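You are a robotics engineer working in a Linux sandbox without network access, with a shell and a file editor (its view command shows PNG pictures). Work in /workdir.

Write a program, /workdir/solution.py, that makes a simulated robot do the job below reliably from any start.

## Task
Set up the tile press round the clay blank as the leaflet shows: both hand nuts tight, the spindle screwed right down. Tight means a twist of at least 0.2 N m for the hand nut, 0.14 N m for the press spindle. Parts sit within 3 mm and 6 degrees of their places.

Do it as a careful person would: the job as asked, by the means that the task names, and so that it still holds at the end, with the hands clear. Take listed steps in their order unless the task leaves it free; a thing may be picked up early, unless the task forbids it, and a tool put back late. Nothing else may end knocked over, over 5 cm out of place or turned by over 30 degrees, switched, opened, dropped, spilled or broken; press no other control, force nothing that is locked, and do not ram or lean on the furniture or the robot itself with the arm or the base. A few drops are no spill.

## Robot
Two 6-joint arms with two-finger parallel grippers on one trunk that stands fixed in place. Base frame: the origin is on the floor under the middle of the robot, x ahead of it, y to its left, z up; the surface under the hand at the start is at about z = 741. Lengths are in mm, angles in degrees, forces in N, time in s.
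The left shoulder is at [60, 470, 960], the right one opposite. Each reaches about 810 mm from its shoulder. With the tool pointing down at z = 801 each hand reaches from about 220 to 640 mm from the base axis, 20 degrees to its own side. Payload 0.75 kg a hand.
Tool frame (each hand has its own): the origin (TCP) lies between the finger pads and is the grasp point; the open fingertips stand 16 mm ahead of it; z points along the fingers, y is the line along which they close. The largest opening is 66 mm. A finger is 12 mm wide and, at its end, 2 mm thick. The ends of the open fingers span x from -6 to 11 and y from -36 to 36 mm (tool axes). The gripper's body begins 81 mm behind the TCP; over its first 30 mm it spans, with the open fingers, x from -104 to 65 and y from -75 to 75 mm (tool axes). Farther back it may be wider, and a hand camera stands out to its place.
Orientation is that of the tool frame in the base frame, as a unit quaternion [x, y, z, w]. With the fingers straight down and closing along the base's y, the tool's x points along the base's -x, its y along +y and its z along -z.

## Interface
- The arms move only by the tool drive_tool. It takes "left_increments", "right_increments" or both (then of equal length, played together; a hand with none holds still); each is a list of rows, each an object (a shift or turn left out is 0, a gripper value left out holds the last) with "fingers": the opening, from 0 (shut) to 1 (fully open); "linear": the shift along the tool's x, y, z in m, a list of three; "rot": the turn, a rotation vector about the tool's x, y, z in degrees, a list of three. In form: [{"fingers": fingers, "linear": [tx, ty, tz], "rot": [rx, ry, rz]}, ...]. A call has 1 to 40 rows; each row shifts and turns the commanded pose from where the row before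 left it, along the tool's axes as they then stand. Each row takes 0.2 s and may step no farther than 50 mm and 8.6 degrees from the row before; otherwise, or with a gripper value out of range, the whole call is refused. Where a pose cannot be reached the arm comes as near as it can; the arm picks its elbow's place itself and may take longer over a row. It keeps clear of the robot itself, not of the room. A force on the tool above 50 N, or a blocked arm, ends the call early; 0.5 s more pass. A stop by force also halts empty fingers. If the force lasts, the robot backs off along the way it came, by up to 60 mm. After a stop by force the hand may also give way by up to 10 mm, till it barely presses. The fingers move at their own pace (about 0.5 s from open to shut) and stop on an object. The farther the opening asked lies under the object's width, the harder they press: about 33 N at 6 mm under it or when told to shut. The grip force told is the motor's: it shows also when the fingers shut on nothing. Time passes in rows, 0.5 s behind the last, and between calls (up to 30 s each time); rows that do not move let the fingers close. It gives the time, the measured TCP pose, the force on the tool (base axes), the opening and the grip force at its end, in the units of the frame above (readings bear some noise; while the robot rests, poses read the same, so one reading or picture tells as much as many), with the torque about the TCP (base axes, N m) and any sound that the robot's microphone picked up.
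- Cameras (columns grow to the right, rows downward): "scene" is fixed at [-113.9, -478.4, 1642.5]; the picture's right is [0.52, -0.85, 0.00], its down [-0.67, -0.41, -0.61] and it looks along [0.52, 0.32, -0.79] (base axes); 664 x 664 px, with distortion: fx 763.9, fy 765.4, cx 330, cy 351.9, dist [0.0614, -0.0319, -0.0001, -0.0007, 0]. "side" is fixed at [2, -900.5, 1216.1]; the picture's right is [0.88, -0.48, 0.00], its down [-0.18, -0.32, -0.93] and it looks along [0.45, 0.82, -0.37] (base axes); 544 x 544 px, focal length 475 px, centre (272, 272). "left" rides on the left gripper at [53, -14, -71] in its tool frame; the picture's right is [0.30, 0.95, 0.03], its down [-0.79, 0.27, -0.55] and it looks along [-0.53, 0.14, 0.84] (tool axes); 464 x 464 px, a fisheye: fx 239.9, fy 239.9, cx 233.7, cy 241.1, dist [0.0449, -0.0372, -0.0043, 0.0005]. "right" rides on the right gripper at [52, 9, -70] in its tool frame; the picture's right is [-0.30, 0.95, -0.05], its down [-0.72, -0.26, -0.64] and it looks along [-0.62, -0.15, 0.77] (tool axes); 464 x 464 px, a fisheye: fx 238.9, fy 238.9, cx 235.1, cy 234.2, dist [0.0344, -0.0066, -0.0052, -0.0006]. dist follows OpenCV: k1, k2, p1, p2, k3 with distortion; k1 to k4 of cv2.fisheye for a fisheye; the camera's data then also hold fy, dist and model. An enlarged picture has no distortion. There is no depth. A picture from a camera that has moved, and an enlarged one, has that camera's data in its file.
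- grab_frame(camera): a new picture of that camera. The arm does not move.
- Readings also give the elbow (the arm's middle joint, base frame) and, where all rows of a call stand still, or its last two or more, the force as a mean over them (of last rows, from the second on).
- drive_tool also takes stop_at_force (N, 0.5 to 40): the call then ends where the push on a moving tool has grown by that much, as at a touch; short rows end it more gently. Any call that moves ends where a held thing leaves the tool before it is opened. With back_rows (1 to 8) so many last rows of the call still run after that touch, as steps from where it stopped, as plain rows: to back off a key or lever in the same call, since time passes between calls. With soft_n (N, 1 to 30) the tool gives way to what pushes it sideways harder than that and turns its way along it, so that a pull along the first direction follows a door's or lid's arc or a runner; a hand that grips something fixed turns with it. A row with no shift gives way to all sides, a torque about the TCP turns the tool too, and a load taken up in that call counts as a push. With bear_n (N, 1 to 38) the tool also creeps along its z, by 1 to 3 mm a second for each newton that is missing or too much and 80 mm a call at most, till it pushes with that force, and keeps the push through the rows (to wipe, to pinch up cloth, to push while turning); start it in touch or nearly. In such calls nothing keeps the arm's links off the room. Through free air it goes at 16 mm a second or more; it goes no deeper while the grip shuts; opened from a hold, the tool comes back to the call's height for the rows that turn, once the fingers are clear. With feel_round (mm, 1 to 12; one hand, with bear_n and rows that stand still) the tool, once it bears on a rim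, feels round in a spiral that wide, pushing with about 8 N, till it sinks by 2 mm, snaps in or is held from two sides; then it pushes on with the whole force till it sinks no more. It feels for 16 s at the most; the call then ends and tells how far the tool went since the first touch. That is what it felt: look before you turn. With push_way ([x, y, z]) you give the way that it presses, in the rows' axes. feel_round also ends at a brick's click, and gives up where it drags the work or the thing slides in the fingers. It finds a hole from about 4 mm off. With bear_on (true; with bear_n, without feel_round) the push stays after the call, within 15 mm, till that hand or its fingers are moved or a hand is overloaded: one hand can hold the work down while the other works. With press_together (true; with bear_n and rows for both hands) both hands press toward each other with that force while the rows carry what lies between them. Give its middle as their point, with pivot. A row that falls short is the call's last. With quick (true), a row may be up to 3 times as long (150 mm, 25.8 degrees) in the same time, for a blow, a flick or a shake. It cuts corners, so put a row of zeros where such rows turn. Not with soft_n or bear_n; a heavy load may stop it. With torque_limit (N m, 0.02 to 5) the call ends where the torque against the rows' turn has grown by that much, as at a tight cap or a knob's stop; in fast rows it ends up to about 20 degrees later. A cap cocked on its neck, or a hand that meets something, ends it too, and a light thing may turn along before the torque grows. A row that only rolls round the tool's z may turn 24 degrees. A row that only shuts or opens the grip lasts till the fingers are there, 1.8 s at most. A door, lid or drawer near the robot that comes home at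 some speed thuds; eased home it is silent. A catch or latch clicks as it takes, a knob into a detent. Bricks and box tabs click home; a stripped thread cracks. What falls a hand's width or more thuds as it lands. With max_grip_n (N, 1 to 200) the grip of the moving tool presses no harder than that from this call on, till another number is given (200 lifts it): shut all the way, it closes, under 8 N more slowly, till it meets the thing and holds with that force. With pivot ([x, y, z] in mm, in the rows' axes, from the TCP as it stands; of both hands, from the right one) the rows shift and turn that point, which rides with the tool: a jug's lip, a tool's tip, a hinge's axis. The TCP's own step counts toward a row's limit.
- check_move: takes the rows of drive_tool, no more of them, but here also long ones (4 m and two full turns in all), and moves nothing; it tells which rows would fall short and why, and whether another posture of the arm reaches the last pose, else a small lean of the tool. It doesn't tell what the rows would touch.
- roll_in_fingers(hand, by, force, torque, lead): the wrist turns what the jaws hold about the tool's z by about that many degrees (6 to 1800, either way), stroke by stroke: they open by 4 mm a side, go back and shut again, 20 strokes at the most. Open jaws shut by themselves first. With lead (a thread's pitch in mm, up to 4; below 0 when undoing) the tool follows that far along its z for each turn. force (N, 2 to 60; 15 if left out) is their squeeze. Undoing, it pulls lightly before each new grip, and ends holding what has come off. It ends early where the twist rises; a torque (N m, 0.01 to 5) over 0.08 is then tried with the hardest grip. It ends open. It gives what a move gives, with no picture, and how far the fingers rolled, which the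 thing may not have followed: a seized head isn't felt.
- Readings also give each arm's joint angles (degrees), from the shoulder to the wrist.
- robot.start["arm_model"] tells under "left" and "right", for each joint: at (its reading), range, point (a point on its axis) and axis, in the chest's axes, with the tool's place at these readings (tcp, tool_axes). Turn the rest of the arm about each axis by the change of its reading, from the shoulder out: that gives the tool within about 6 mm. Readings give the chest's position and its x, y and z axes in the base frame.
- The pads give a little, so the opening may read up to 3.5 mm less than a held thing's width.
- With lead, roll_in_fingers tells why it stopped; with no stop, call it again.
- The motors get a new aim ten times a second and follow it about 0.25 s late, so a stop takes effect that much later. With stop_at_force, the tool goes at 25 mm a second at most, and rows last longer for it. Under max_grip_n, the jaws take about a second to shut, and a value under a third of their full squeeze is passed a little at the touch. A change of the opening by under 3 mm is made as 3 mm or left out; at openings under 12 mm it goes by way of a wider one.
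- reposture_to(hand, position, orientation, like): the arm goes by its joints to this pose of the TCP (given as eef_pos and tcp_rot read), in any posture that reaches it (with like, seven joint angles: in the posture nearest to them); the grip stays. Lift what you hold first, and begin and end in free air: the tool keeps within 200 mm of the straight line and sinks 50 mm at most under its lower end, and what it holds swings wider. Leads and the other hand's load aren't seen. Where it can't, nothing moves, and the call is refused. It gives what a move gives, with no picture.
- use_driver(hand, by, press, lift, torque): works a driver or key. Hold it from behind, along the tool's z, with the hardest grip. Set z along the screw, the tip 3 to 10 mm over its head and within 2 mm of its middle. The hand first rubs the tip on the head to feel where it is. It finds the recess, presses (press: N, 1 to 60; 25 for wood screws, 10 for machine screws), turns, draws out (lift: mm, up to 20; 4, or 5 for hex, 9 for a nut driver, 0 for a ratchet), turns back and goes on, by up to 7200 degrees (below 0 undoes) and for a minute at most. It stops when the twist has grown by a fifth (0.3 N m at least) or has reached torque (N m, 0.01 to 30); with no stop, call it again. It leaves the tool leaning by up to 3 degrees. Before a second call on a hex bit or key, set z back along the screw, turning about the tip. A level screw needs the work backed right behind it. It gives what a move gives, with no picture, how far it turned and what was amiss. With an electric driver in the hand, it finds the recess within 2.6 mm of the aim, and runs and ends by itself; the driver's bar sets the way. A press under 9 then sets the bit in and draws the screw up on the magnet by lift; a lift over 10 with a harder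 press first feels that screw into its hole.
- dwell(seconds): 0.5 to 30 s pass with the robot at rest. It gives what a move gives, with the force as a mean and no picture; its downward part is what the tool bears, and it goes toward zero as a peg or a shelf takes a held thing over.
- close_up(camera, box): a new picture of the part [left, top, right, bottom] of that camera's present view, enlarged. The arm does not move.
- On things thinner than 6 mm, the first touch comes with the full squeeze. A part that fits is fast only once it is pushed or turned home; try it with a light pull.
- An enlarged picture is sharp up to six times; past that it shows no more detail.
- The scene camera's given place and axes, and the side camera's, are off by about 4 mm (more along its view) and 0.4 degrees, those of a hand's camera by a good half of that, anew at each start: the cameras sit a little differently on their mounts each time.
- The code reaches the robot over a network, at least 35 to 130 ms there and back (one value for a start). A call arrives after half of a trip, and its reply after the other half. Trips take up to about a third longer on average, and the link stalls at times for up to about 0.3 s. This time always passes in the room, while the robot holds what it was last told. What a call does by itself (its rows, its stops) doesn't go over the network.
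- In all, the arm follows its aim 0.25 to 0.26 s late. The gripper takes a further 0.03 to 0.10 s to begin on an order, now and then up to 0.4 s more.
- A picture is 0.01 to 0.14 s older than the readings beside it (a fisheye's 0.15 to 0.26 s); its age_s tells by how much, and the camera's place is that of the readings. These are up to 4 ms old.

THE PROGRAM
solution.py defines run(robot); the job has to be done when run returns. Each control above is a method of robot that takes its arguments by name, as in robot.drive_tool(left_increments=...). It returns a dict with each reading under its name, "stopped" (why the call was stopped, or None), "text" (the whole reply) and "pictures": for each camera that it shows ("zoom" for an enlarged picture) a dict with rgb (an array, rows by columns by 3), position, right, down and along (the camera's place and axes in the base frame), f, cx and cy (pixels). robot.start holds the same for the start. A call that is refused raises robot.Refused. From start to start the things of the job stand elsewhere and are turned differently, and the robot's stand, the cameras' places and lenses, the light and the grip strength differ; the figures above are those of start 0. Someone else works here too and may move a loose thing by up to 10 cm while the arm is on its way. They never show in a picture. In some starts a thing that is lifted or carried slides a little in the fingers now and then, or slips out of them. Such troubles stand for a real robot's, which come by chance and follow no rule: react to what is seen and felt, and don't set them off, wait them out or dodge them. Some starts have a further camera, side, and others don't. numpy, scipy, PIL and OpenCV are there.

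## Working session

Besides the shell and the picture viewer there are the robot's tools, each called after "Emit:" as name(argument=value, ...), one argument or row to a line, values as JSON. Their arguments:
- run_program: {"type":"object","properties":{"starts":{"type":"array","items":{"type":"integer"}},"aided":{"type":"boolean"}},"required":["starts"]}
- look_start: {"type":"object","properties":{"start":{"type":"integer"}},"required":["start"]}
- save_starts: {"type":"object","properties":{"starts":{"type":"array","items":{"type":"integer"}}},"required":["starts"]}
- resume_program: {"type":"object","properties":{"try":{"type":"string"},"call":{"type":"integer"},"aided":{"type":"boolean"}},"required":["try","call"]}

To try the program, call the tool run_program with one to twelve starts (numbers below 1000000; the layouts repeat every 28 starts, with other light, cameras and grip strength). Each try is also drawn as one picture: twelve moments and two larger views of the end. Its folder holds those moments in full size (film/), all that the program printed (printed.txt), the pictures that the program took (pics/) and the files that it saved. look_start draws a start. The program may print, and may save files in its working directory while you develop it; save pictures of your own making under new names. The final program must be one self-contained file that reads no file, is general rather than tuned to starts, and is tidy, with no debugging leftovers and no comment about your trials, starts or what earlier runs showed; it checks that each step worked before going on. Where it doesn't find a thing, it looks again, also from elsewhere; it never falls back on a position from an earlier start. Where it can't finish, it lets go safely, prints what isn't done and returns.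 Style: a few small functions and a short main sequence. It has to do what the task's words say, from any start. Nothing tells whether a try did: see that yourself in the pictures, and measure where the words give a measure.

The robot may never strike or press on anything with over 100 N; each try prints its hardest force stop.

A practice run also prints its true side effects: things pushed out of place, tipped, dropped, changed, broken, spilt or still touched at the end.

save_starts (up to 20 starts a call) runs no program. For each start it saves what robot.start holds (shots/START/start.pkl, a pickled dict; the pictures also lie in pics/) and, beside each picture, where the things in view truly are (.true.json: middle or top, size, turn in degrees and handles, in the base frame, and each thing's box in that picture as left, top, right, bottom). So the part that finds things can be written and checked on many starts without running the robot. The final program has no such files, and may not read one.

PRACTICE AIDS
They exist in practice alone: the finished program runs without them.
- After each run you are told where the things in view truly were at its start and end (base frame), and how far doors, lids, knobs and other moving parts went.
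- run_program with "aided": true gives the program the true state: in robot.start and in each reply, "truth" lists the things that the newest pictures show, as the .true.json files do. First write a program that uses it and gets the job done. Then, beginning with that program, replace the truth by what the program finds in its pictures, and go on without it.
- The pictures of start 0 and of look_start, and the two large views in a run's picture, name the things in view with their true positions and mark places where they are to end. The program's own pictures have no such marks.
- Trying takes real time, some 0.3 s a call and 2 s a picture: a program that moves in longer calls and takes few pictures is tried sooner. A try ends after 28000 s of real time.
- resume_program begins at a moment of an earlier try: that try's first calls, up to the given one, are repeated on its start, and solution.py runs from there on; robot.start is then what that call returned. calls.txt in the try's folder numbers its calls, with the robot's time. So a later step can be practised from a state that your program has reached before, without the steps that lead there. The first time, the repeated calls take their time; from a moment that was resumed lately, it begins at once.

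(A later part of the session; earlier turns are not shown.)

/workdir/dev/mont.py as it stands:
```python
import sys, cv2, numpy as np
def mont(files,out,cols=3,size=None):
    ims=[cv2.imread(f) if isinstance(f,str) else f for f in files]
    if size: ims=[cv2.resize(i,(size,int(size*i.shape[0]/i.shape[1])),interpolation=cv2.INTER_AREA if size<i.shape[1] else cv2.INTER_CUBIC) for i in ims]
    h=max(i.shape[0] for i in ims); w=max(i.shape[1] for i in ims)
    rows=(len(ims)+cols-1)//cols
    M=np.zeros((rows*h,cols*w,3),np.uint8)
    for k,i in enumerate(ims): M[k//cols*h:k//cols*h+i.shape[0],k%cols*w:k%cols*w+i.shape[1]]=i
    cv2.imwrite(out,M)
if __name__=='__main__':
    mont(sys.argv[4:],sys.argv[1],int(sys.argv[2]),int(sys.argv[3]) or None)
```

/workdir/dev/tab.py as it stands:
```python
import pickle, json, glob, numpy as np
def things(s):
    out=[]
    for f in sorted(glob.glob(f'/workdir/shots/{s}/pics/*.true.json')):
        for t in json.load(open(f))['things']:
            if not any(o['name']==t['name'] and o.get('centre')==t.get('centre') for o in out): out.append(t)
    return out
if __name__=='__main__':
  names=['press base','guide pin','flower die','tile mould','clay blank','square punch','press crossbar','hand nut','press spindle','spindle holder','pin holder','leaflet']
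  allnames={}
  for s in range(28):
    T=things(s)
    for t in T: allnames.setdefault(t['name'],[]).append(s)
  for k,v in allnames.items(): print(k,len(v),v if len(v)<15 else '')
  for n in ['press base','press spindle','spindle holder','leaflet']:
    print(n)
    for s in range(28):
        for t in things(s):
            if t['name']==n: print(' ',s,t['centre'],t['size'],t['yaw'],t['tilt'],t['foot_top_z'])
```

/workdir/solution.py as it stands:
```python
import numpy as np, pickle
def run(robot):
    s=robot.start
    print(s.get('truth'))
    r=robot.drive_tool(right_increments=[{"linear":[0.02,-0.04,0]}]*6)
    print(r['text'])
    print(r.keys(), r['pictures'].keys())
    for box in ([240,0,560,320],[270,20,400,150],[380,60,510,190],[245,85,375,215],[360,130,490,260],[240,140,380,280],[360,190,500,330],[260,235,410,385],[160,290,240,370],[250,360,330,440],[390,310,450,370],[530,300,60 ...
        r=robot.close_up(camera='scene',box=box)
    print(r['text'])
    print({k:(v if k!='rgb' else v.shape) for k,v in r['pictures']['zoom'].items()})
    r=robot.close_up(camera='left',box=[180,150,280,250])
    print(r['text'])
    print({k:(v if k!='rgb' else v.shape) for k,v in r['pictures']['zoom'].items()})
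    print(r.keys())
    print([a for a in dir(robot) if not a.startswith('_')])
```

Emit:
run_program(
  starts=[0],
  aided=true,
)

```text
start 0: the program ran to its end; ended at 3 s after 14 calls; force stops 0; side effects: none; picture: runs/003_start0/film.png
truly, at the start (base frame, mm): press base middle [530.0, -102.0, 799.0], turned 172.0 degrees; guide pin middle [388.0, -100.0, 767.0], turned -105.0 degrees; guide pin middle [362.0, -126.0, 767.0], turned 76.0 degrees; flower die middle [413.0, 75.0, 747.0], turned 64.0 degrees; tile mould middle [474.0, 247.0, 750.0], turned 147.0 degrees; clay blank middle [409.0, -344.0, 746.0], turned 69.0 degrees; square punch middle [566.0, -225.0, 754.0], turned -171.0 degrees; press crossbar middle [409.0, -240.0, 750.0], turned -163.0 degrees; hand nut middle [277.0, -315.0, 748.0], turned 38.0 degrees; hand nut middle [303.0, 222.0, 748.0], turned 13.0 degrees; press spindle middle [655.0, -404.0, 756.0], turned -132.0 degrees; spindle holder middle [516.0, -387.0, 760.0], turned -62.0 degrees; pin holder middle [375.0, -113.0, 750.0], turned -134.0 degrees; folded orange t-shirt middle [407.0, 430.0, 770.0]; folded orange t-shirt middle [403.0, 422.0, 750.0]; leaflet middle [769.0, -45.0, 884.0], turned -96.0 degrees
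truly, at the end (base frame, mm): press base middle [530.0, -102.0, 799.0], turned 172.0 degrees; guide pin middle [388.0, -100.0, 767.0], turned -105.0 degrees; guide pin middle [362.0, -126.0, 767.0], turned 76.0 degrees; flower die middle [413.0, 75.0, 747.0], turned 64.0 degrees; tile mould middle [474.0, 247.0, 750.0], turned 147.0 degrees; clay blank middle [409.0, -344.0, 746.0], turned 69.0 degrees; square punch middle [566.0, -225.0, 754.0], turned -171.0 degrees; press crossbar middle [409.0, -240.0, 750.0], turned -163.0 degrees; hand nut middle [277.0, -315.0, 748.0], turned 38.0 degrees; hand nut middle [303.0, 222.0, 748.0], turned 13.0 degrees; press spindle middle [655.0, -404.0, 756.0], turned -132.0 degrees; pin holder middle [375.0, -113.0, 750.0], turned -134.0 degrees; spindle holder middle [516.0, -387.0, 760.0], turned -62.0 degrees; folded orange t-shirt middle [407.0, 430.0, 770.0]; folded orange t-shirt middle [403.0, 422.0, 750.0]; leaflet middle [769.0, -45.0, 884.0], turned -96.0 degrees
 'yaw': -134.0, 'tilt': 0, 'foot_top_z': [741.0, 760.0]}, {'name': 'folded orange t-shirt', 'centre': [407.0, 430.0, 770.0], 'corners': [[520.0, 350.0, 779.0], [511.0, 535.0, 770.0], [296.0, 506.0, 780.0], [329.0, 320.0, 780.0]], 'top_z': 782.0}, {'name': 'folded orange t-shirt', 'centre': [403.0, 422.0, 750.0], 'corners': [[510.0, 339.0, 760.0], [510.0, 522.0, 754.0], [296.0, 503.0, 760.0], [321.0, 318.0, 760.0]], 'top_z': 761.0}, {'name': 'leaflet', 'centre': [769.0, -45.0, 884.0], 'size': [454.0, 208.0, 287.0], 'yaw': -96.0, 'tilt': 0, 'foot_top_z': [741.0, 1027.0]}]
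t: 1.8
left_eef_pos: [348.1, 49.1, 959.4]
left_tcp_rot: [0.004, 1.0, 0.006, -0.004]
left_ft_force: [1.8, -2.2, 0.4]
left_wrist_torque: [0.1, 0.06, -0.03]
left_opening: 66.0
left_finger_force: 0.1
left_joint angles: [55.6, 33.2, 0.0, 60.6, 0.0, 87.1, 55.2]
left_elbow: [181.0, 293.9, 1178.9]
right_eef_pos: [332.7, -579.4, 1015.8]
right_tcp_rot: [0.0, 1.0, 0.005, -0.01]
right_ft_force: [3.2, -1.6, 1.6]
right_wrist_torque: [0.05, 0.06, -0.03]
right_opening: 66.0
right_finger_force: 0.0
right_joint angles: [-22.0, -10.8, 0.0, 110.4, 0.1, 81.6, -22.0]
right_elbow: [61.9, -470.9, 1266.1]
right joints allow a turn about the tool's z of: [190.0, -150.0]
chest position: [0.0, 0.1, 959.8]
chest axes: [[1.0, 0.0, 0.0], [0.0, 1.0, 0.0], [0.0, 0.0, 1.0]]
dict_keys(['stopped', 'text', 't', 'left_eef_pos', 'left_tcp_rot', 'left_ft_force', 'left_wrist_torque', 'left_opening', 'left_finger_force', 'left_joint angles', 'left_elbow', 'right_eef_pos', 'right_tcp_rot', 'right_ft_force', 'right_wrist_torque', 'right_opening', 'right_finger_force', 'right_joint angles', 'right_elbow', "right joints allow a turn about the tool's z of", 'chest position', 'chest axes', 'truth', 'pictures']) dict_keys([])
9.55 times; it has an f, cx and cy of its own
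{'position': array([-113.9, -478.4, 1642.5]), 'right': array([ 0.5242, -0.8516,  0.    ]), 'down': array([-0.6729, -0.4142, -0.6129]), 'along': array([ 0.5219,  0.3213, -0.7902]), 'f': 7292.2, 'cx': -1899.8, 'cy': 492.3, 'age_s': 0.026, 'rgb': (664, 664, 3)}
4.38 times; it has an f, cx and cy of its own
{'position': array([ 295.1,   33.5, 1029.3]), 'right': array([-0.2982,  0.9543, -0.0199]), 'down': array([0.7968, 0.2604, 0.5453]), 'along': array([ 0.5255,  0.1467, -0.838 ]), 'f': 1050.7, 'cx': 249.5, 'cy': 423.7, 'age_s': 0.18, 'rgb': (464, 464, 3)}
dict_keys(['stopped', 'text', '4.38 times; it has an f, cx and cy of its own', 'truth', 'pictures'])
['Refused', 'start']
```

```bash
cd /workdir; ls -R runs/003_start0; cat runs/003_start0/calls.txt; python3 dev/mont.py /tmp/m1.png 3 0 $(ls runs/003_start0/pics/*zoom.png | sed -n 2,7p);  python3 dev/mont.py /tmp/m2.png 3 0 $(ls runs/003_start0/pics/*zoom.png | sed -n '8,13p')
```

```text
runs/003_start0:
calls.txt
film
film.png
pics
printed.txt
solution.py

runs/003_start0/film:
00_0s.png
01_0s.png
02_0s.png
03_0s.png
04_0s.png
05_0s.png
06_3s.png
07_3s.png
08_3s.png
09_3s.png
10_3s.png
11_3s.png

runs/003_start0/pics:
000_left.json
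000_left.png
000_right.json
000_right.png
000_scene.json
000_scene.png
000_side.json
000_side.png
002_zoom.json
002_zoom.png
003_zoom.json
003_zoom.png
004_zoom.json
004_zoom.png
005_zoom.json
005_zoom.png
006_zoom.json
006_zoom.png
007_zoom.json
007_zoom.png
008_zoom.json
008_zoom.png
009_zoom.json
009_zoom.png
010_zoom.json
010_zoom.png
011_zoom.json
011_zoom.png
012_zoom.json
012_zoom.png
013_zoom.json
013_zoom.png
014_zoom.json
014_zoom.png
1 1.8 s drive_tool
2 1.8 s close_up
3 1.9 s close_up
4 2.0 s close_up
5 2.1 s close_up
6 2.1 s close_up
7 2.2 s close_up
8 2.3 s close_up
9 2.4 s close_up
10 2.4 s close_up
11 2.5 s close_up
12 2.5 s close_up
13 2.6 s close_up
14 2.7 s close_up
```

View /tmp/m1.png

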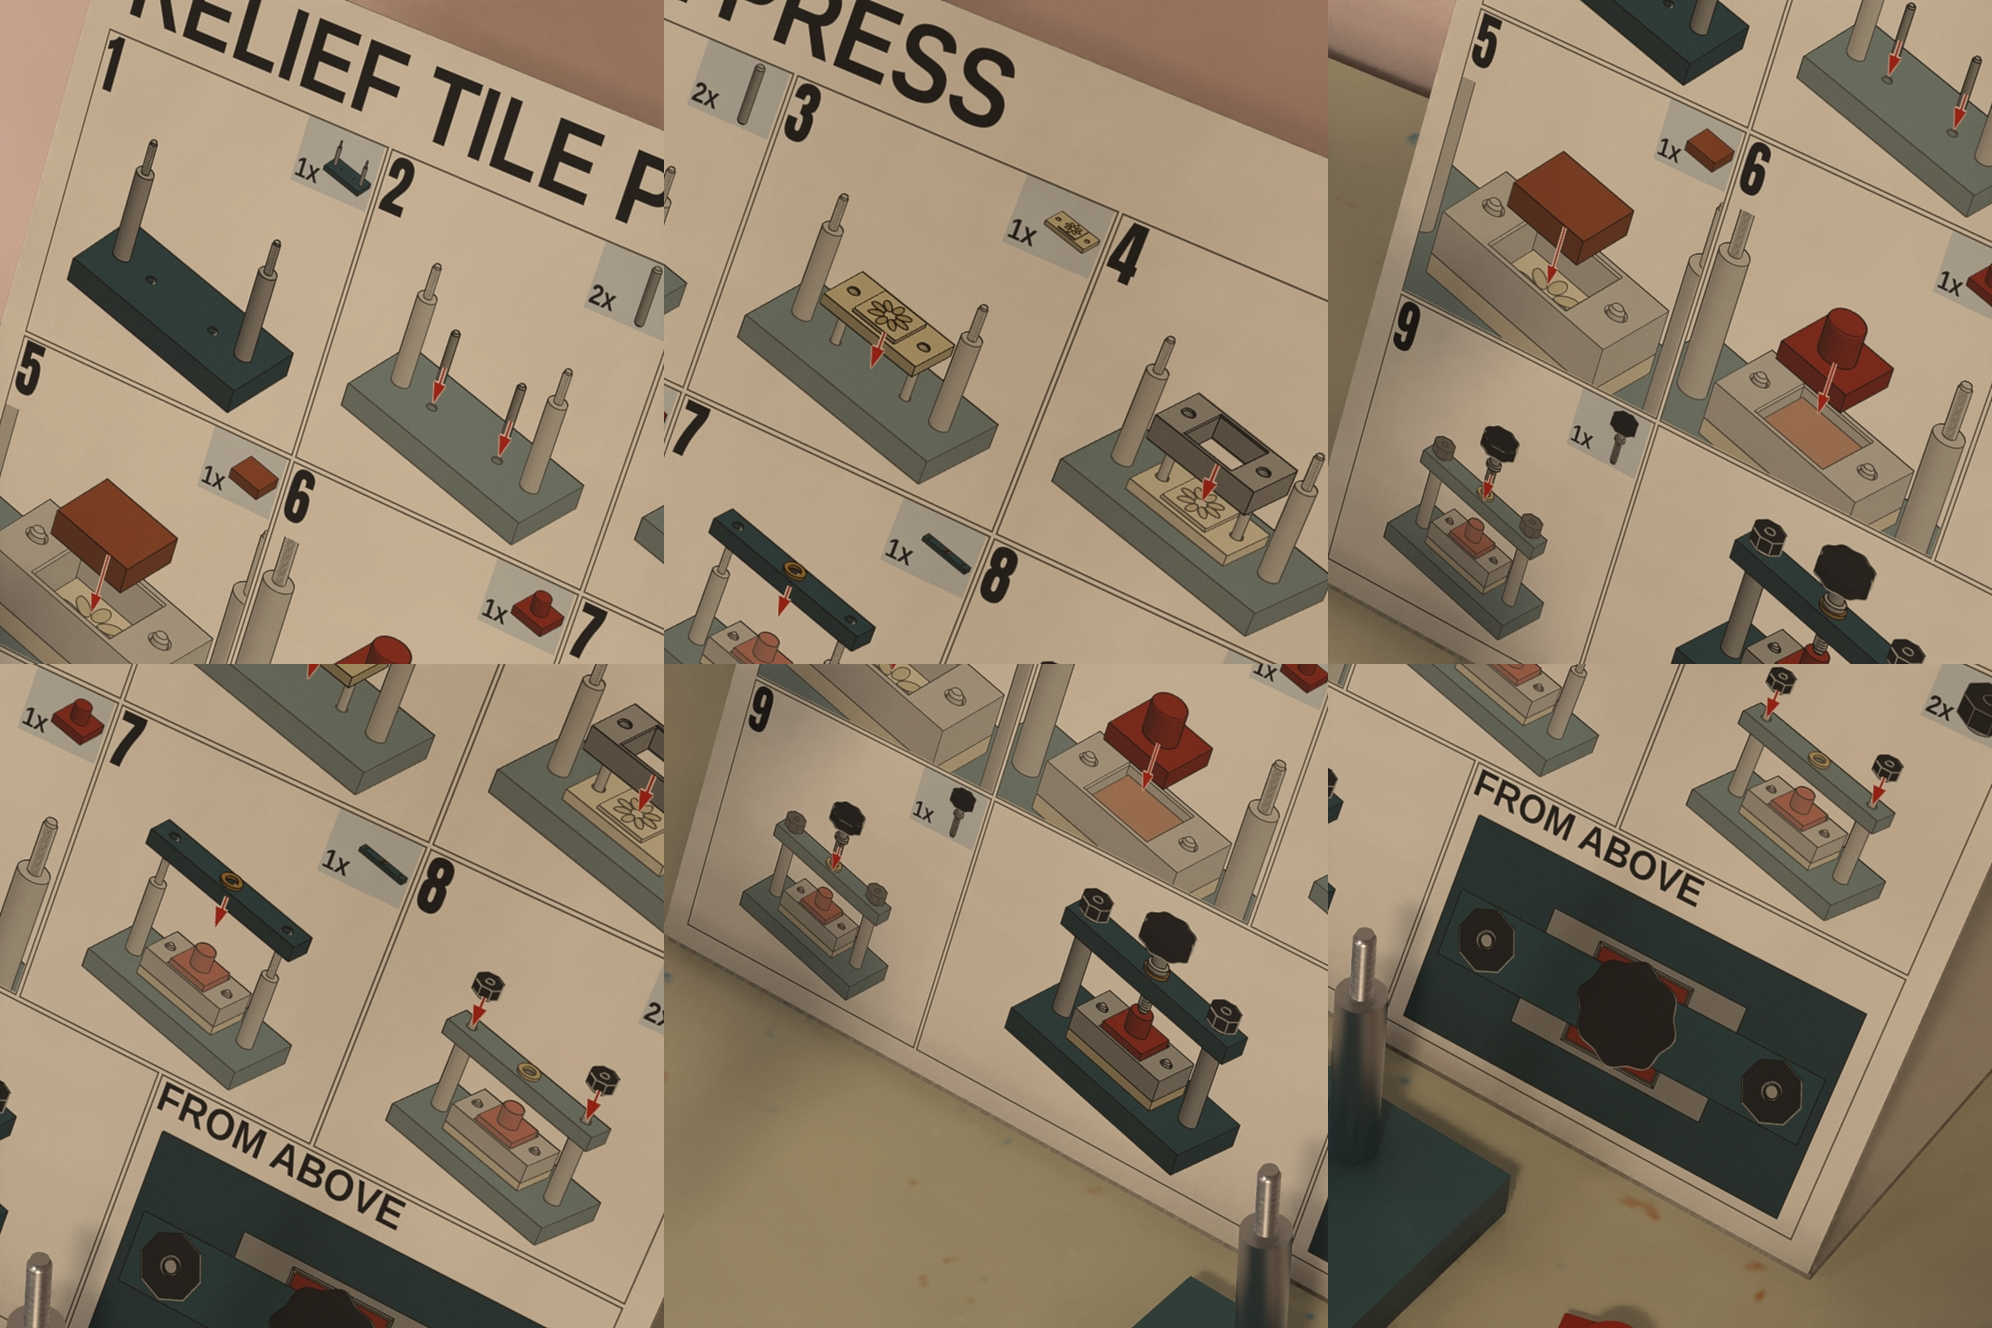

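View /tmp/m2.png

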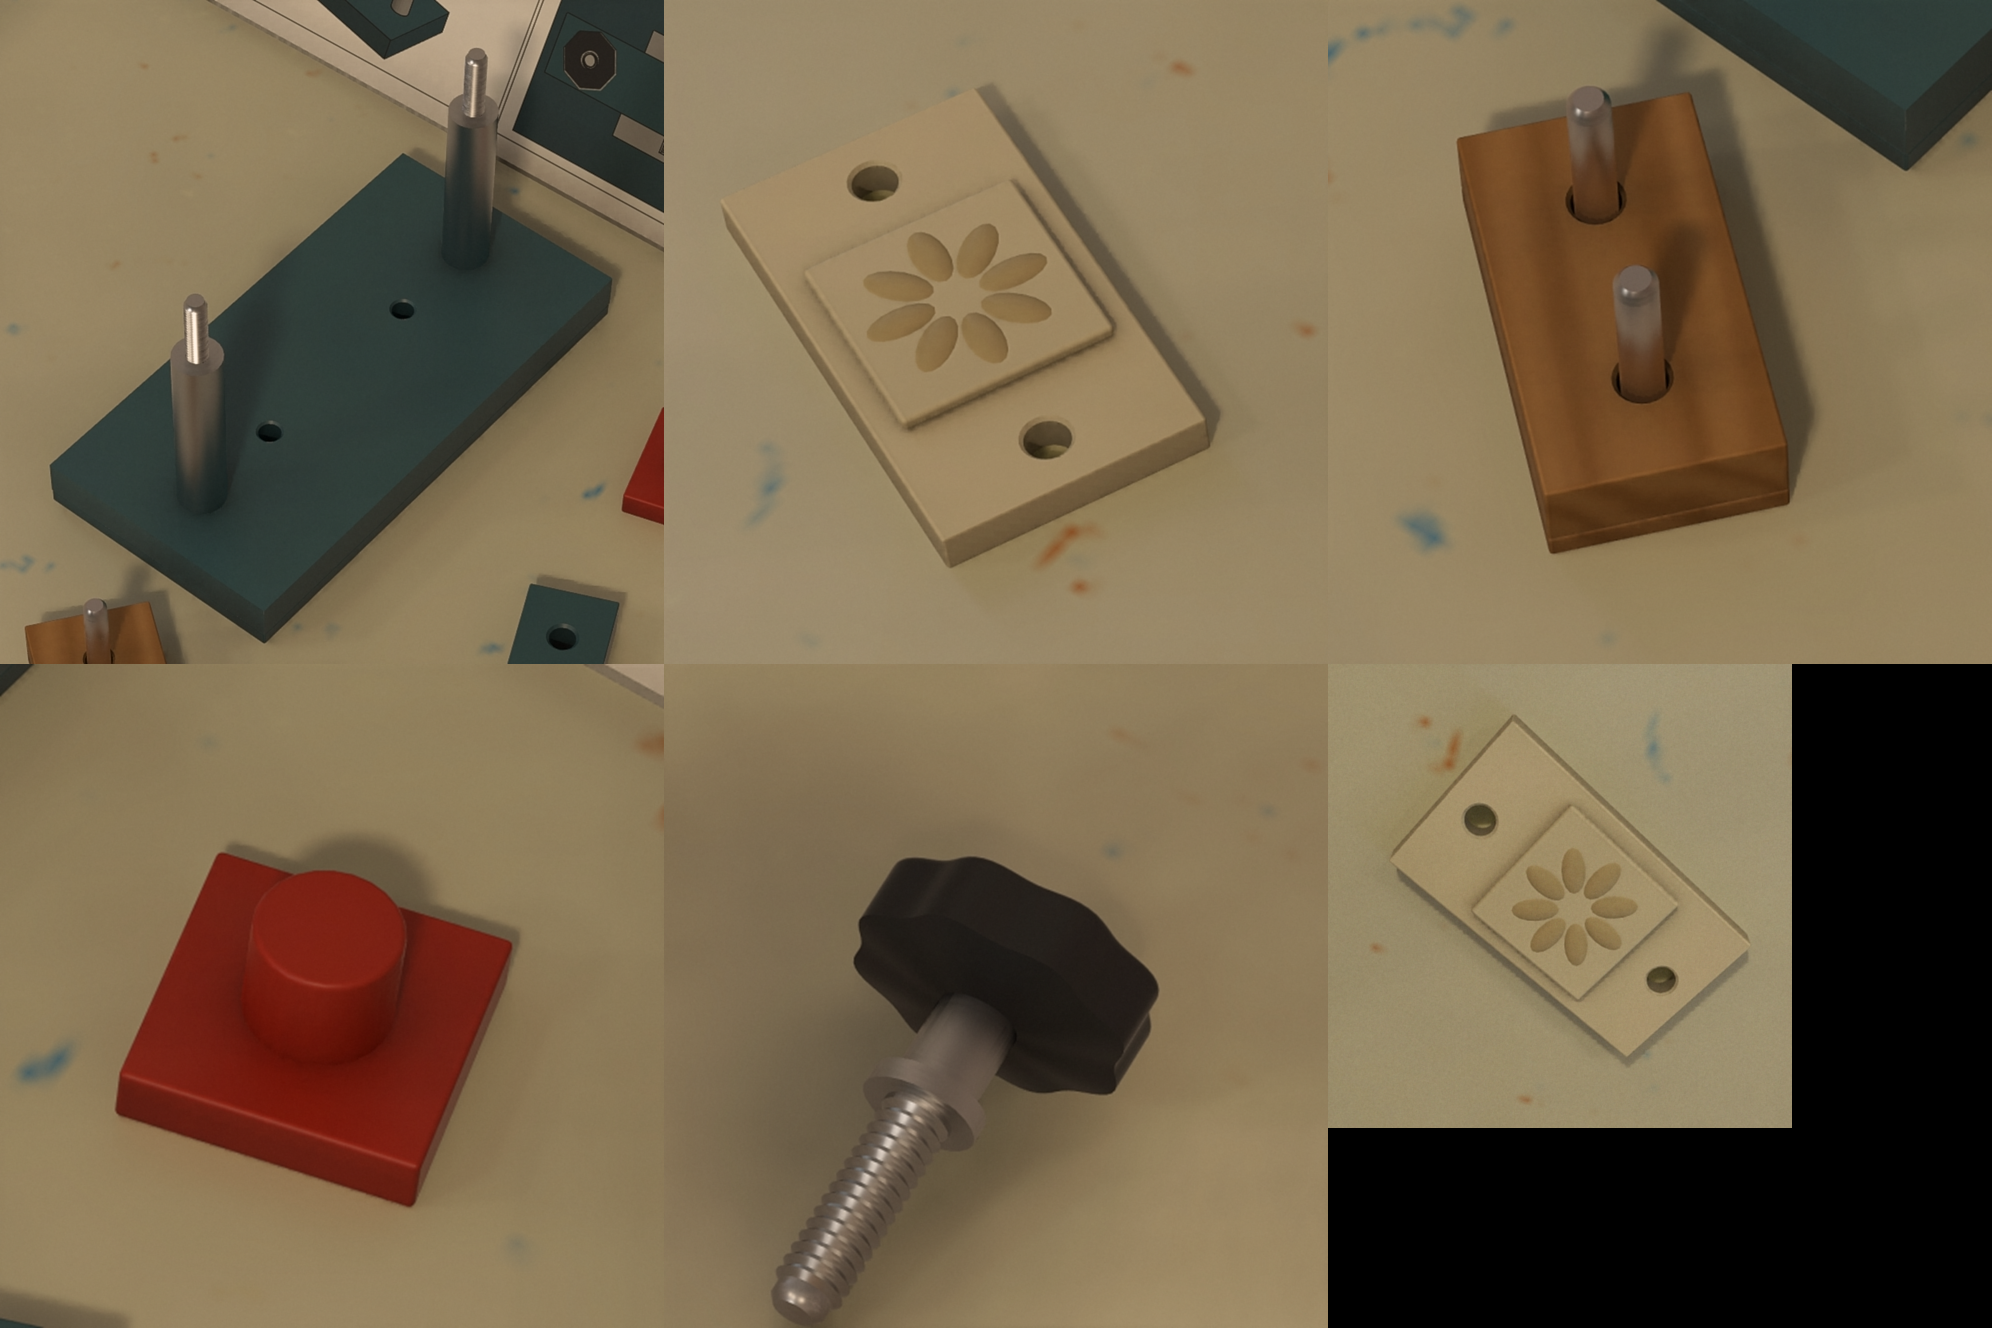

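```bash
cd /workdir; cat > /tmp/a.py <<'E'
import sys; sys.path.insert(0,'dev')
from tab import *
short={'press base':'B','guide pin':'pin','flower die':'die','tile mould':'mld','clay blank':'clay','square punch':'pun','press crossbar':'bar','hand nut':'nut','press spindle':'spi'}
for s in range(28):
    T=things(s); o=[]
    for n,k in short.items():
        for t in T:
            if t['name']==n:
                c=t['centre']; l=np.hypot(c[0]-60,c[1]-470); r=np.hypot(c[0]-60,c[1]+470)
                if k=='B': o.append(f"B L{l:.0f} R{r:.0f}")
                else: o.append(f"{k} {'L' if l<r else 'R'}{min(l,r):.0f}"+('*' if max(l,r)<590 else '')+(f"/t{t['tilt']}" if t['tilt'] and k!='spi' else ''))
                if k=='pin': break
    st=pickle.load(open(f'shots/{s}/start.pkl','rb'))
    print(s,' '.join(o))
for s in range(28):
    st=pickle.load(open(f'shots/{s}/start.pkl','rb'))
    p=st['pictures']
    print(s,p['scene']['position'].round(),p['scene']['f'],p['side']['position'].round() if 'side' in p else None,np.round(st['left_eef_pos']),np.round(st['right_eef_pos']),st['chest position'][2])
A=np.array([t['centre'] for s in range(28) for t in things(s) if t['name'] in short]); print(A.min(0),A.max(0))
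for n in list(short)+['pin holder','spindle holder']:
    v=[]
    for s in range(28):
        T=things(s); b=[t for t in T if t['name']=='press base'][0]
        sc=sum(b['size'])/(192+96+120)
        v+=[np.array(t['size'])/sc for t in T if t['name']==n]
    print(n,np.mean(v,0).round(2),np.std(v,0).round(2))
E
python3 /tmp/a.py
```

```text
0 B L740 R597 pin R494 die L530 mld L470 clay R371 pun R562 bar R418 nut R267 nut L347 spi R599
1 B L545 R746 pin L309 die L305 mld L434 clay L317 pun R625 bar L454 nut R466 nut R442 spi R489
2 B L537 R800 pin L286 die L586 mld L435 clay L351 pun R566 bar L439 nut L570 nut R480 spi L661
3 B L770 R606 pin L450 die L500 mld L618 clay L495 pun R451 bar R532* nut R352 nut R304 spi R427
4 B L542 R633 pin L301 die L450 mld L640 clay L375 pun R614 bar R423 nut R445 nut R378 spi R512
5 B L572 R718 pin L292 die L539 mld L422 clay L333 pun R473 bar L458 nut R542 nut R497 spi R660
6 B L593 R669 pin L373 die L519 mld L387 clay L241 pun R688 bar L480* nut R460 nut R336 spi R472
7 B L621 R640 pin L426 die L697 mld L521 clay L383 pun R678 bar R451 nut R479 nut R338 spi R483
8 B L690 R712 pin L388 die L563 mld L541 clay R408 pun R512 bar L551 nut L455 nut R443 spi R478
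9 B L641 R672 pin L321 die L538 mld L417 clay L290 pun R631 bar L492 nut R491 nut R382 spi R456
10 B L653 R731 pin L412 die L474 mld L382 clay R445 pun R649 bar L535* nut R430 nut L353 spi R587
11 B L556 R699 pin L373 die L455 mld L317 clay R371 pun R641 bar L515* nut L313 nut R415 spi R499
12 B L767 R550 pin L501 die L668 mld L529 clay R281 pun R381 bar R442 nut R360 nut L394 spi R663
13 B L691 R689 pin L434 die L584 mld L562 clay R506 pun R372 bar R558* nut L417 nut R454 spi R707
14 B L595 R570 pin L458 die L537 mld L645 clay L331 pun R446 bar R402 nut R353 nut R210 spi R501
15 B L783 R623 pin R573 die R472 mld L595 clay L477 pun R286 bar L523* nut R379 nut R387 spi R604
16 B L783 R618 pin L558 die L680 mld L423 clay L511 pun R312 bar R481 nut R318 nut R367 spi R442
17 B L656 R671 pin L352 die L508 mld L579 clay R468 pun R334 bar L541* nut R396 nut L372 spi R452
18 B L693 R687 pin L530 die L355 mld L500 clay L425 pun L543* bar R558 nut R431 nut R389 spi R474
19 B L601 R596 pin L401 die L654 mld L551 clay L373 pun R629 bar R493 nut R369 nut R346 spi R498
20 B L597 R630 pin L349 die L278 mld L516 clay L247 pun L682 bar L523* nut R442 nut R376 spi R467
21 B L644 R616 pin L439 die L616 mld L513 clay R605 pun R479 bar R466 nut L315 nut R383 spi R723
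22 B L465 R801 pin L282 die L408 mld L660 clay L256 pun R537 bar R507* nut L365 nut L481 spi L585
23 B L588 R607 pin L347 die L553 mld L532 clay R344 pun R509 bar L470* nut L266 nut R345 spi R382
24 B L676 R559 pin L504 die R638 mld L641 clay R300 pun R422 bar R454 nut R221 nut L441 spi R564
25 B L716 R540 pin L423 die L648 mld L627 clay L423 pun R370 bar R463 nut R320 nut R437 spi R532
26 B L702 R721 pin L462 die L647 mld L461 clay R540 pun R421 bar R547 nut L395 nut R409 spi R648
27 B L500 R798 pin L365 die L522 mld L614 clay L390 pun L678 bar R575 nut R484* nut R505 spi R565
0 [-114. -478. 1642.] 763.9 [   2. -900. 1216.] [348.  49. 959.] [ 450. -340. 1014.] 959.8
1 [-265.  513. 1463.] 667.9 [   96. -1022.  1215.] [ 408.  302. 1027.] [345. -66. 966.] 959.9
2 [ 828.  636. 1570.] 642.3 [ 108. 1014. 1068.] [ 399.  421. 1082.] [352.   4. 966.] 959.8
3 [ -123. -1303.  1777.] 896.1 [ 291. -870. 1061.] [346.  63. 994.] [ 340. -243. 1081.] 959.9
4 [  18.  760. 1375.] 704.3 [-234. -473. 1197.] [ 324.  140. 1002.] [ 333. -115. 1014.] 959.8
5 [ 714.  620. 1482.] 678.2 [  89. 1244. 1154.] [ 347.  233. 1001.] [ 277.  -79. 1039.] 960.0
6 [-321.  933. 2143.] 932.5 [ 125. -685. 1065.] [411. 231. 980.] [ 342.  -86. 1038.] 959.9
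7 [ 192. -647. 1395.] 814.1 [ 291.  787. 1088.] [ 339.   97. 1044.] [ 405. -219. 1005.] 959.9
8 [ 231. -828. 1710.] 932.5 [ 151. -733. 1118.] [ 354.  223. 1077.] [ 330. -122. 1044.] 959.9
9 [ 656.  661. 1570.] 705.3 [  53.  925. 1059.] [326. 136. 993.] [ 336. -105. 1026.] 960.0
10 [ 112.  698. 1492.] 715.9 [ 312. -732. 1247.] [ 315.  162. 1080.] [ 337. -101.  999.] 959.9
11 [ 769. -268. 1572.] 730.6 [ 260.  898. 1148.] [ 320.  336. 1031.] [ 350.  -36. 1006.] 960.1
12 [ 778.  524. 1532.] 703.5 [ 191. -904. 1117.] [342.  85. 991.] [ 351. -226. 1044.] 959.9
13 [ 262. -641. 1510.] 604.5 [  234. -1193.  1200.] [ 265.  117. 1067.] [ 268. -107. 1077.] 959.9
14 [ 258.  981. 1606.] 857.5 [ -80. 1893. 1717.] [ 346.   63. 1001.] [ 388. -323. 1085.] 960.0
15 [ 823.  406. 1542.] 741.2 [  137. -1322.  1158.] [351.  16. 963.] [ 324. -330.  994.] 960.1
16 [ 101.  633. 1855.] 914.1 [ 305. 1094. 1219.] [350.  29. 957.] [ 345. -381.  992.] 960.1
17 [ 195. -668. 1434.] 595.9 [  42.  842. 1261.] [ 275.   84. 1059.] [ 332. -116. 1049.] 959.9
18 [ 296.  716. 1404.] 585.0 [  63. -703. 1185.] [ 267.  112. 1072.] [ 332. -118. 1002.] 960.0
19 [ 136. -754. 1316.] 737.2 [ -109. -1507.  1347.] [ 336.  108. 1043.] [ 267. -108. 1062.] 960.0
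20 [ 180. -647. 1852.] 914.1 [  47.  912. 1063.] [ 334.  251. 1051.] [347. -57. 966.] 960.0
21 [ 187. -535. 1493.] 567.5 [  54.  813. 1126.] [ 322.  267. 1063.] [ 282.  -62. 1062.] 960.1
22 [ 789.  686. 1562.] 697.1 [  46.  999. 1205.] [ 399.  443. 1044.] [352.  12. 952.] 960.0
23 [ 772.  760. 1794.] 778.3 [   9.  802. 1177.] [ 380.  286. 1000.] [346. -62. 990.] 960.2
24 [ 603. -672. 1573.] 528.5 [ 109.  770. 1112.] [351.  12. 957.] [ 418. -408. 1061.] 960.1
25 [ 826. -504. 1549.] 666.0 [ 161.  780. 1203.] [345.  75. 996.] [ 396. -296.  996.] 960.0
26 [ 235. -725. 1408.] 663.9 [ 313.  813. 1071.] [ 266.  112. 1069.] [ 328. -128. 1037.] 960.1
27 [ 677. -467. 1490.] 691.3 [-200. -464. 1069.] [ 469.  359. 1021.] [343. -77. 968.] 959.9
[ 216. -404.  736.] [707. 502. 811.]
press base [191.92  96.08 120.  ] [0.27 0.25 0.24]
guide pin [ 7.79  7.79 44.07] [0.33 0.33 0.31]
flower die [96.08 53.8  12.54] [0.25 0.29 0.26]
tile mould [96.08 53.8  19.3 ] [0.25 0.29 0.31]
clay blank [41.32 41.32 10.54] [0.32 0.32 0.29]
square punch [43.43 43.43 26.77] [0.3  0.3  0.26]
press crossbar [182.34  30.74  18.37] [0.42 0.25 0.28]
hand nut [28.77 28.77 15.37] [0.25 0.25 0.27]
press spindle [46.   46.   76.39] [0.29 0.29 0.29]
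pin holder [76.71 42.18 19.3 ] [0.29 0.34 0.31]
spindle holder [67.29 67.29 38.47] [0.3 0.3 0.3]
```

```bash
cd /workdir; cat > dev/exp_common.py <<'E'
import numpy as np, pickle, time
from scipy.spatial.transform import Rotation as Rot
def pose(p,R):
    T=np.eye(4); T[:3,:3]=R; T[:3,3]=p; return T
def rv(v): return Rot.from_rotvec(v,degrees=True).as_matrix()
DOWN=np.diag([-1.,1,-1])
def down(yaw): return rv([0,0,yaw])@DOWN
LOG=[]
class Arm:
    def __init__(s,robot,side):
        s.robot=robot; s.side=side; s.r=robot.start; s.cmd=s.read()
    def read(s): return pose(s.r[s.side+'_eef_pos'],Rot.from_quat(s.r[s.side+'_tcp_rot']).as_matrix())
    def rows(s,T,step=30,astep=8,n=None):
        D=np.linalg.inv(s.cmd)@T; w=Rot.from_matrix(D[:3,:3]).as_rotvec(degrees=True)
        n=n or max(1,int(np.ceil(max(np.linalg.norm(D[:3,3])/step,np.linalg.norm(w)/astep))))
        return [{'linear':list(rv(w*k/n).T@D[:3,3]/n/1000),'rot':list(w/n)} for k in range(n)]
    def drive(s,rows,**kw):
        s.r=s.robot.drive_tool(**{s.side+'_increments':rows},**kw); return s.r
    def go(s,T,step=30,still=0,fingers=None,tag='',**kw):
        rows=s.rows(T,step)+[{'linear':[0,0,0]}]*still
        if fingers is not None: rows[0]=dict(rows[0],fingers=fingers)
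        s.drive(rows,**kw); s.cmd=T.copy(); s.show(tag)
    def show(s,tag=''):
        M=s.read(); r=s.r
        print(tag,s.side,'t',r['t'],'cmd',s.cmd[:3,3].round(1),'err',(M[:3,3]-s.cmd[:3,3]).round(1),Rot.from_matrix(M[:3,:3]@s.cmd[:3,:3].T).as_rotvec(degrees=True).round(1),'F',r[s.side+'_ft_force'],r[s.side+'_wrist_torque'],'op',r[s.side+'_opening'],r[s.side+'_finger_force'],r['stopped'] or '')
    def snap(s,cam,box=None,tag=''):
        r=s.robot.close_up(camera=cam,box=[int(b) for b in box]) if box is not None else s.robot.grab_frame(camera=cam)
        p=list(r['pictures'].values())[0]
        LOG.append(dict(tag=tag,cam=cam,pic=p,read={k:v for k,v in s.r.items() if k not in('pictures','text')},truth=r.get('truth'),cmd=s.cmd.copy(),side=s.side))
        return p
def project(p,X):
    X=np.atleast_2d(X); C=(X-p['position'])@np.array([p['right'],p['down'],p['along']]).T
    m=p.get('model'); r=np.hypot(C[:,0],C[:,1])+1e-9
    if m=='fisheye':
        t=np.arctan2(r,C[:,2]); k=p['dist']; g=t*(1+k[0]*t**2+k[1]*t**4+k[2]*t**6+k[3]*t**8)/r
    else:
        g=1/C[:,2]
        if m=='radial': q=(r*g)**2; g=g*(1+p['dist'][0]*q+p['dist'][1]*q*q)
    return np.c_[p['f']*C[:,0]*g+p['cx'],p.get('fy',p['f'])*C[:,1]*g+p['cy']]
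def boxof(p,X,m=5):
    u=project(p,X); c=(u.min(0)+u.max(0))/2; h=(u.max(0)-u.min(0)).max()/2+m; n=p['rgb'].shape[0]
    h=min(h,n/2); c=np.clip(c,h,n-h); return [c[0]-h,c[1]-h,c[0]+h,c[1]+h]
def ball(c,r): return np.array(c)+r*np.r_[np.eye(3),-np.eye(3)]
def thing(robot,name): return [t for t in robot.start['truth'] if t['name']==name]
def save(): pickle.dump(LOG,open('log.pkl','wb'))
E
cat dev/exp_common.py > solution.py; cat >> solution.py <<'E'
def run(robot):
    R=Arm(robot,'right'); L=Arm(robot,'left'); t0=time.time()
    P=robot.start['pictures']
    R.go(pose([400,-330,900],down(0)),tag='a')
    R.go(R.cmd,tag='hold'); R.go(R.cmd,still=5,tag='hold')
    for yaw in (-35,55):
        R.go(pose([400,-330,900],down(yaw)),tag='yaw')
        R.snap('side',boxof(P['side'],ball([400,-330,990],140)))
        R.snap('side',boxof(P['side'],ball([400,-330,920],50)))
    R.go(pose([400,-330,900],down(0)),tag='a')
    for ax in range(3):
        for d in [1]*8+[-1]*12:
            T=R.cmd.copy(); T[ax,3]+=d; R.go(T,tag='step%d'%ax)
    print('real',time.time()-t0)
    b=thing(robot,'press base')[0]; s=b['size'][0]/200; c=np.array(b['centre']); u=rv([0,0,b['yaw']])[:,0]
    post=c+u*75*s; post[2]=b['foot_top_z'][1]-40
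    R.go(pose(post+[0,0,80],down(0)),tag='above')
    R.snap('right')
    R.go(pose(post,down(0)),step=15,tag='at')
    R.snap('right')
    R.go(R.cmd,fingers=0,still=4,tag='grip')
    R.snap('right')
    for k in range(7):
        T=R.cmd.copy(); T[1,3]+=10; R.go(T,step=5,still=2,tag='drag')
        if R.r['stopped']: break
    for k in range(4):
        T=R.cmd.copy(); T[2,3]+=6; R.go(T,step=5,still=2,tag='lift')
    R.snap('side',boxof(P['side'],ball(post,140)))
    for k in range(4):
        T=R.cmd.copy(); T[2,3]-=6; R.go(T,step=5,still=2,tag='lower')
    R.go(R.cmd,fingers=1,still=3)
    T=R.cmd.copy(); T[2,3]+=100; R.go(T)
    print('real',time.time()-t0)
    save()
E
```

```text
(no output)
```

Emit:
run_program(
  starts=[0],
  aided=true,
)

```text
start 0: the program ran to its end; ended at 86 s after 94 calls; force stops 0; side effects: the hand isn't clear of press base; picture: runs/004_start0/film.png
truly, at the start (base frame, mm): press base middle [530.0, -102.0, 799.0], turned 172.0 degrees; guide pin middle [388.0, -100.0, 767.0], turned -105.0 degrees; guide pin middle [362.0, -126.0, 767.0], turned 76.0 degrees; flower die middle [413.0, 75.0, 747.0], turned 64.0 degrees; tile mould middle [474.0, 247.0, 750.0], turned 147.0 degrees; clay blank middle [409.0, -344.0, 746.0], turned 69.0 degrees; square punch middle [566.0, -225.0, 754.0], turned -171.0 degrees; press crossbar middle [409.0, -240.0, 750.0], turned -163.0 degrees; hand nut middle [277.0, -315.0, 748.0], turned 38.0 degrees; hand nut middle [303.0, 222.0, 748.0], turned 13.0 degrees; press spindle middle [655.0, -404.0, 756.0], turned -132.0 degrees; spindle holder middle [516.0, -387.0, 760.0], turned -62.0 degrees; pin holder middle [375.0, -113.0, 750.0], turned -134.0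 degrees; folded orange t-shirt middle [407.0, 430.0, 770.0]; folded orange t-shirt middle [403.0, 422.0, 750.0]; leaflet middle [769.0, -45.0, 884.0], turned -96.0 degrees
truly, at the end (base frame, mm): press base middle [532.0, -73.0, 799.0], turned 154.0 degrees; guide pin middle [388.0, -100.0, 767.0], turned -105.0 degrees; guide pin middle [362.0, -126.0, 767.0], turned 76.0 degrees; flower die middle [413.0, 75.0, 747.0], turned 64.0 degrees; tile mould middle [474.0, 247.0, 750.0], turned 147.0 degrees; clay blank middle [409.0, -344.0, 746.0], turned 69.0 degrees; square punch middle [566.0, -225.0, 754.0], turned -171.0 degrees; press crossbar middle [409.0, -240.0, 750.0], turned -163.0 degrees; hand nut middle [277.0, -315.0, 748.0], turned 38.0 degrees; hand nut middle [303.0, 222.0, 748.0], turned 13.0 degrees; press spindle middle [655.0, -404.0, 756.0], turned -132.0 degrees; pin holder middle [375.0, -113.0, 750.0], turned -134.0 degrees; leaflet middle [769.0, -45.0, 884.0], turned -96.0 degrees; spindle holder middle [516.0, -387.0, 760.0], turned -62.0 degrees; folded orange t-shirt middle [407.0, 430.0, 770.0]; folded orange t-shirt middle [403.0, 422.0, 750.0]
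0 0.1 
grip right t 63.0 cmd [460.6 -92.2 818. ] err [0.7 2.3 2.4] [ 0.3 -0.6  0.2] F [1.2, 1.0, 0.0] [-0.15, -0.01, -0.01] op 16.8 32.7 
drag right t 64.4 cmd [460.6 -82.2 818. ] err [ 1.5 -7.6  2.1] [-0.9  0.3  0.3] F [-9.8, -10.4, 4.7] [0.05, -0.04, 0.15] op 16.6 32.9 
drag right t 65.8 cmd [460.6 -72.2 818. ] err [  2.7 -12.3   1.7] [-1.5  0.6 -1.1] F [-13.8, -16.1, 10.1] [0.01, 0.02, -0.06] op 16.6 33.2 
drag right t 67.1 cmd [460.6 -62.2 818. ] err [  4.8 -13.3   0.7] [-1.6  0.6 -1.8] F [-14.3, -16.6, 7.8] [0.02, 0.02, -0.15] op 16.6 32.8 
drag right t 68.5 cmd [460.6 -52.2 818. ] err [  6.7 -14.2  -0.1] [-1.7  0.7 -2.6] F [-13.5, -15.4, 6.9] [-0.08, 0.05, -0.19] op 16.6 33.0 
drag right t 69.8 cmd [460.6 -42.2 818. ] err [  8.  -15.2  -0.1] [-1.7  0.5 -2.9] F [-12.3, -16.0, 5.2] [0.08, -0.06, -0.23] op 16.6 32.7 
drag right t 71.2 cmd [460.6 -32.2 818. ] err [  9.3 -15.6  -0.3] [-1.6  0.3 -2.7] F [-10.6, -15.2, 3.3] [0.1, -0.07, -0.21] op 16.6 33.6 
drag right t 72.6 cmd [460.6 -22.2 818. ] err [ 11.  -16.   -0.5] [-1.6  0.2 -2.6] F [-7.9, -12.3, 3.2] [0.11, -0.04, -0.16] op 16.6 33.5 
lift right t 73.9 cmd [460.6 -22.2 824. ] err [ 11.2 -14.8  -6.4] [-1.7  0.3 -2.5] F [-2.7, -7.2, 1.3] [0.04, 0.04, -0.11] op 16.6 33.1 
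lift right t 75.3 cmd [460.6 -22.2 830. ] err [ 11.1 -14.7 -12.3] [-1.7  0.3 -2.4] F [-0.8, -5.2, -7.8] [0.17, -0.17, -0.14] op 16.6 32.4 
lift right t 76.2 cmd [460.6 -22.2 836. ] err [ 11.1 -14.7 -18.3] [-1.7  0.3 -2.4] F [-0.5, -4.6, -8.0] [0.23, -0.14, -0.18] op 16.6 32.4 
lift right t 77.6 cmd [460.6 -22.2 842. ] err [ 10.6 -15.7 -24.3] [-2.1  0.5 -1.8] F [3.1, -0.8, -12.9] [0.32, -0.17, -0.11] op 16.6 33.1 
lower right t 79.0 cmd [460.6 -22.2 836. ] err [ 10.6 -16.  -18.4] [-1.8  0.2 -1.6] F [5.9, 1.8, 0.7] [-0.16, 0.15, -0.01] op 16.6 33.0 
lower right t 80.4 cmd [460.6 -22.2 830. ] err [ 10.6 -16.  -12.4] [-1.7  0.2 -1.5] F [-1.1, -4.6, -2.5] [0.03, -0.01, 0.01] op 16.6 33.0 
lower right t 81.8 cmd [460.6 -22.2 824. ] err [ 10.8 -15.6  -6.5] [-1.6  0.  -1.5] F [0.6, -4.0, 8.4] [-0.3, 0.27, 0.02] op 16.6 34.0 
lower right t 83.1 cmd [460.6 -22.2 818. ] err [ 10.9 -15.6  -0.6] [-1.5 -0.1 -1.4] F [-2.5, -7.6, 14.0] [-0.39, 0.3, -0.01] op 16.6 32.5 
 right t 84.9 cmd [460.6 -22.2 818. ] err [ 0.6 -1.2 -2.8] [-0.7 -0.5  0.2] F [-3.9, -5.3, -0.3] [0.07, -0.04, 0.01] op 65.5 0.0 
 right t 86.0 cmd [460.6 -22.2 918. ] err [ -3.6  -4.7 -69.4] [-1.3  0.3  0.2] F [-0.2, -0.2, -1.6] [0.02, -0.1, 0.01] op 65.5 0.1 
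real 72.56045341491699
```

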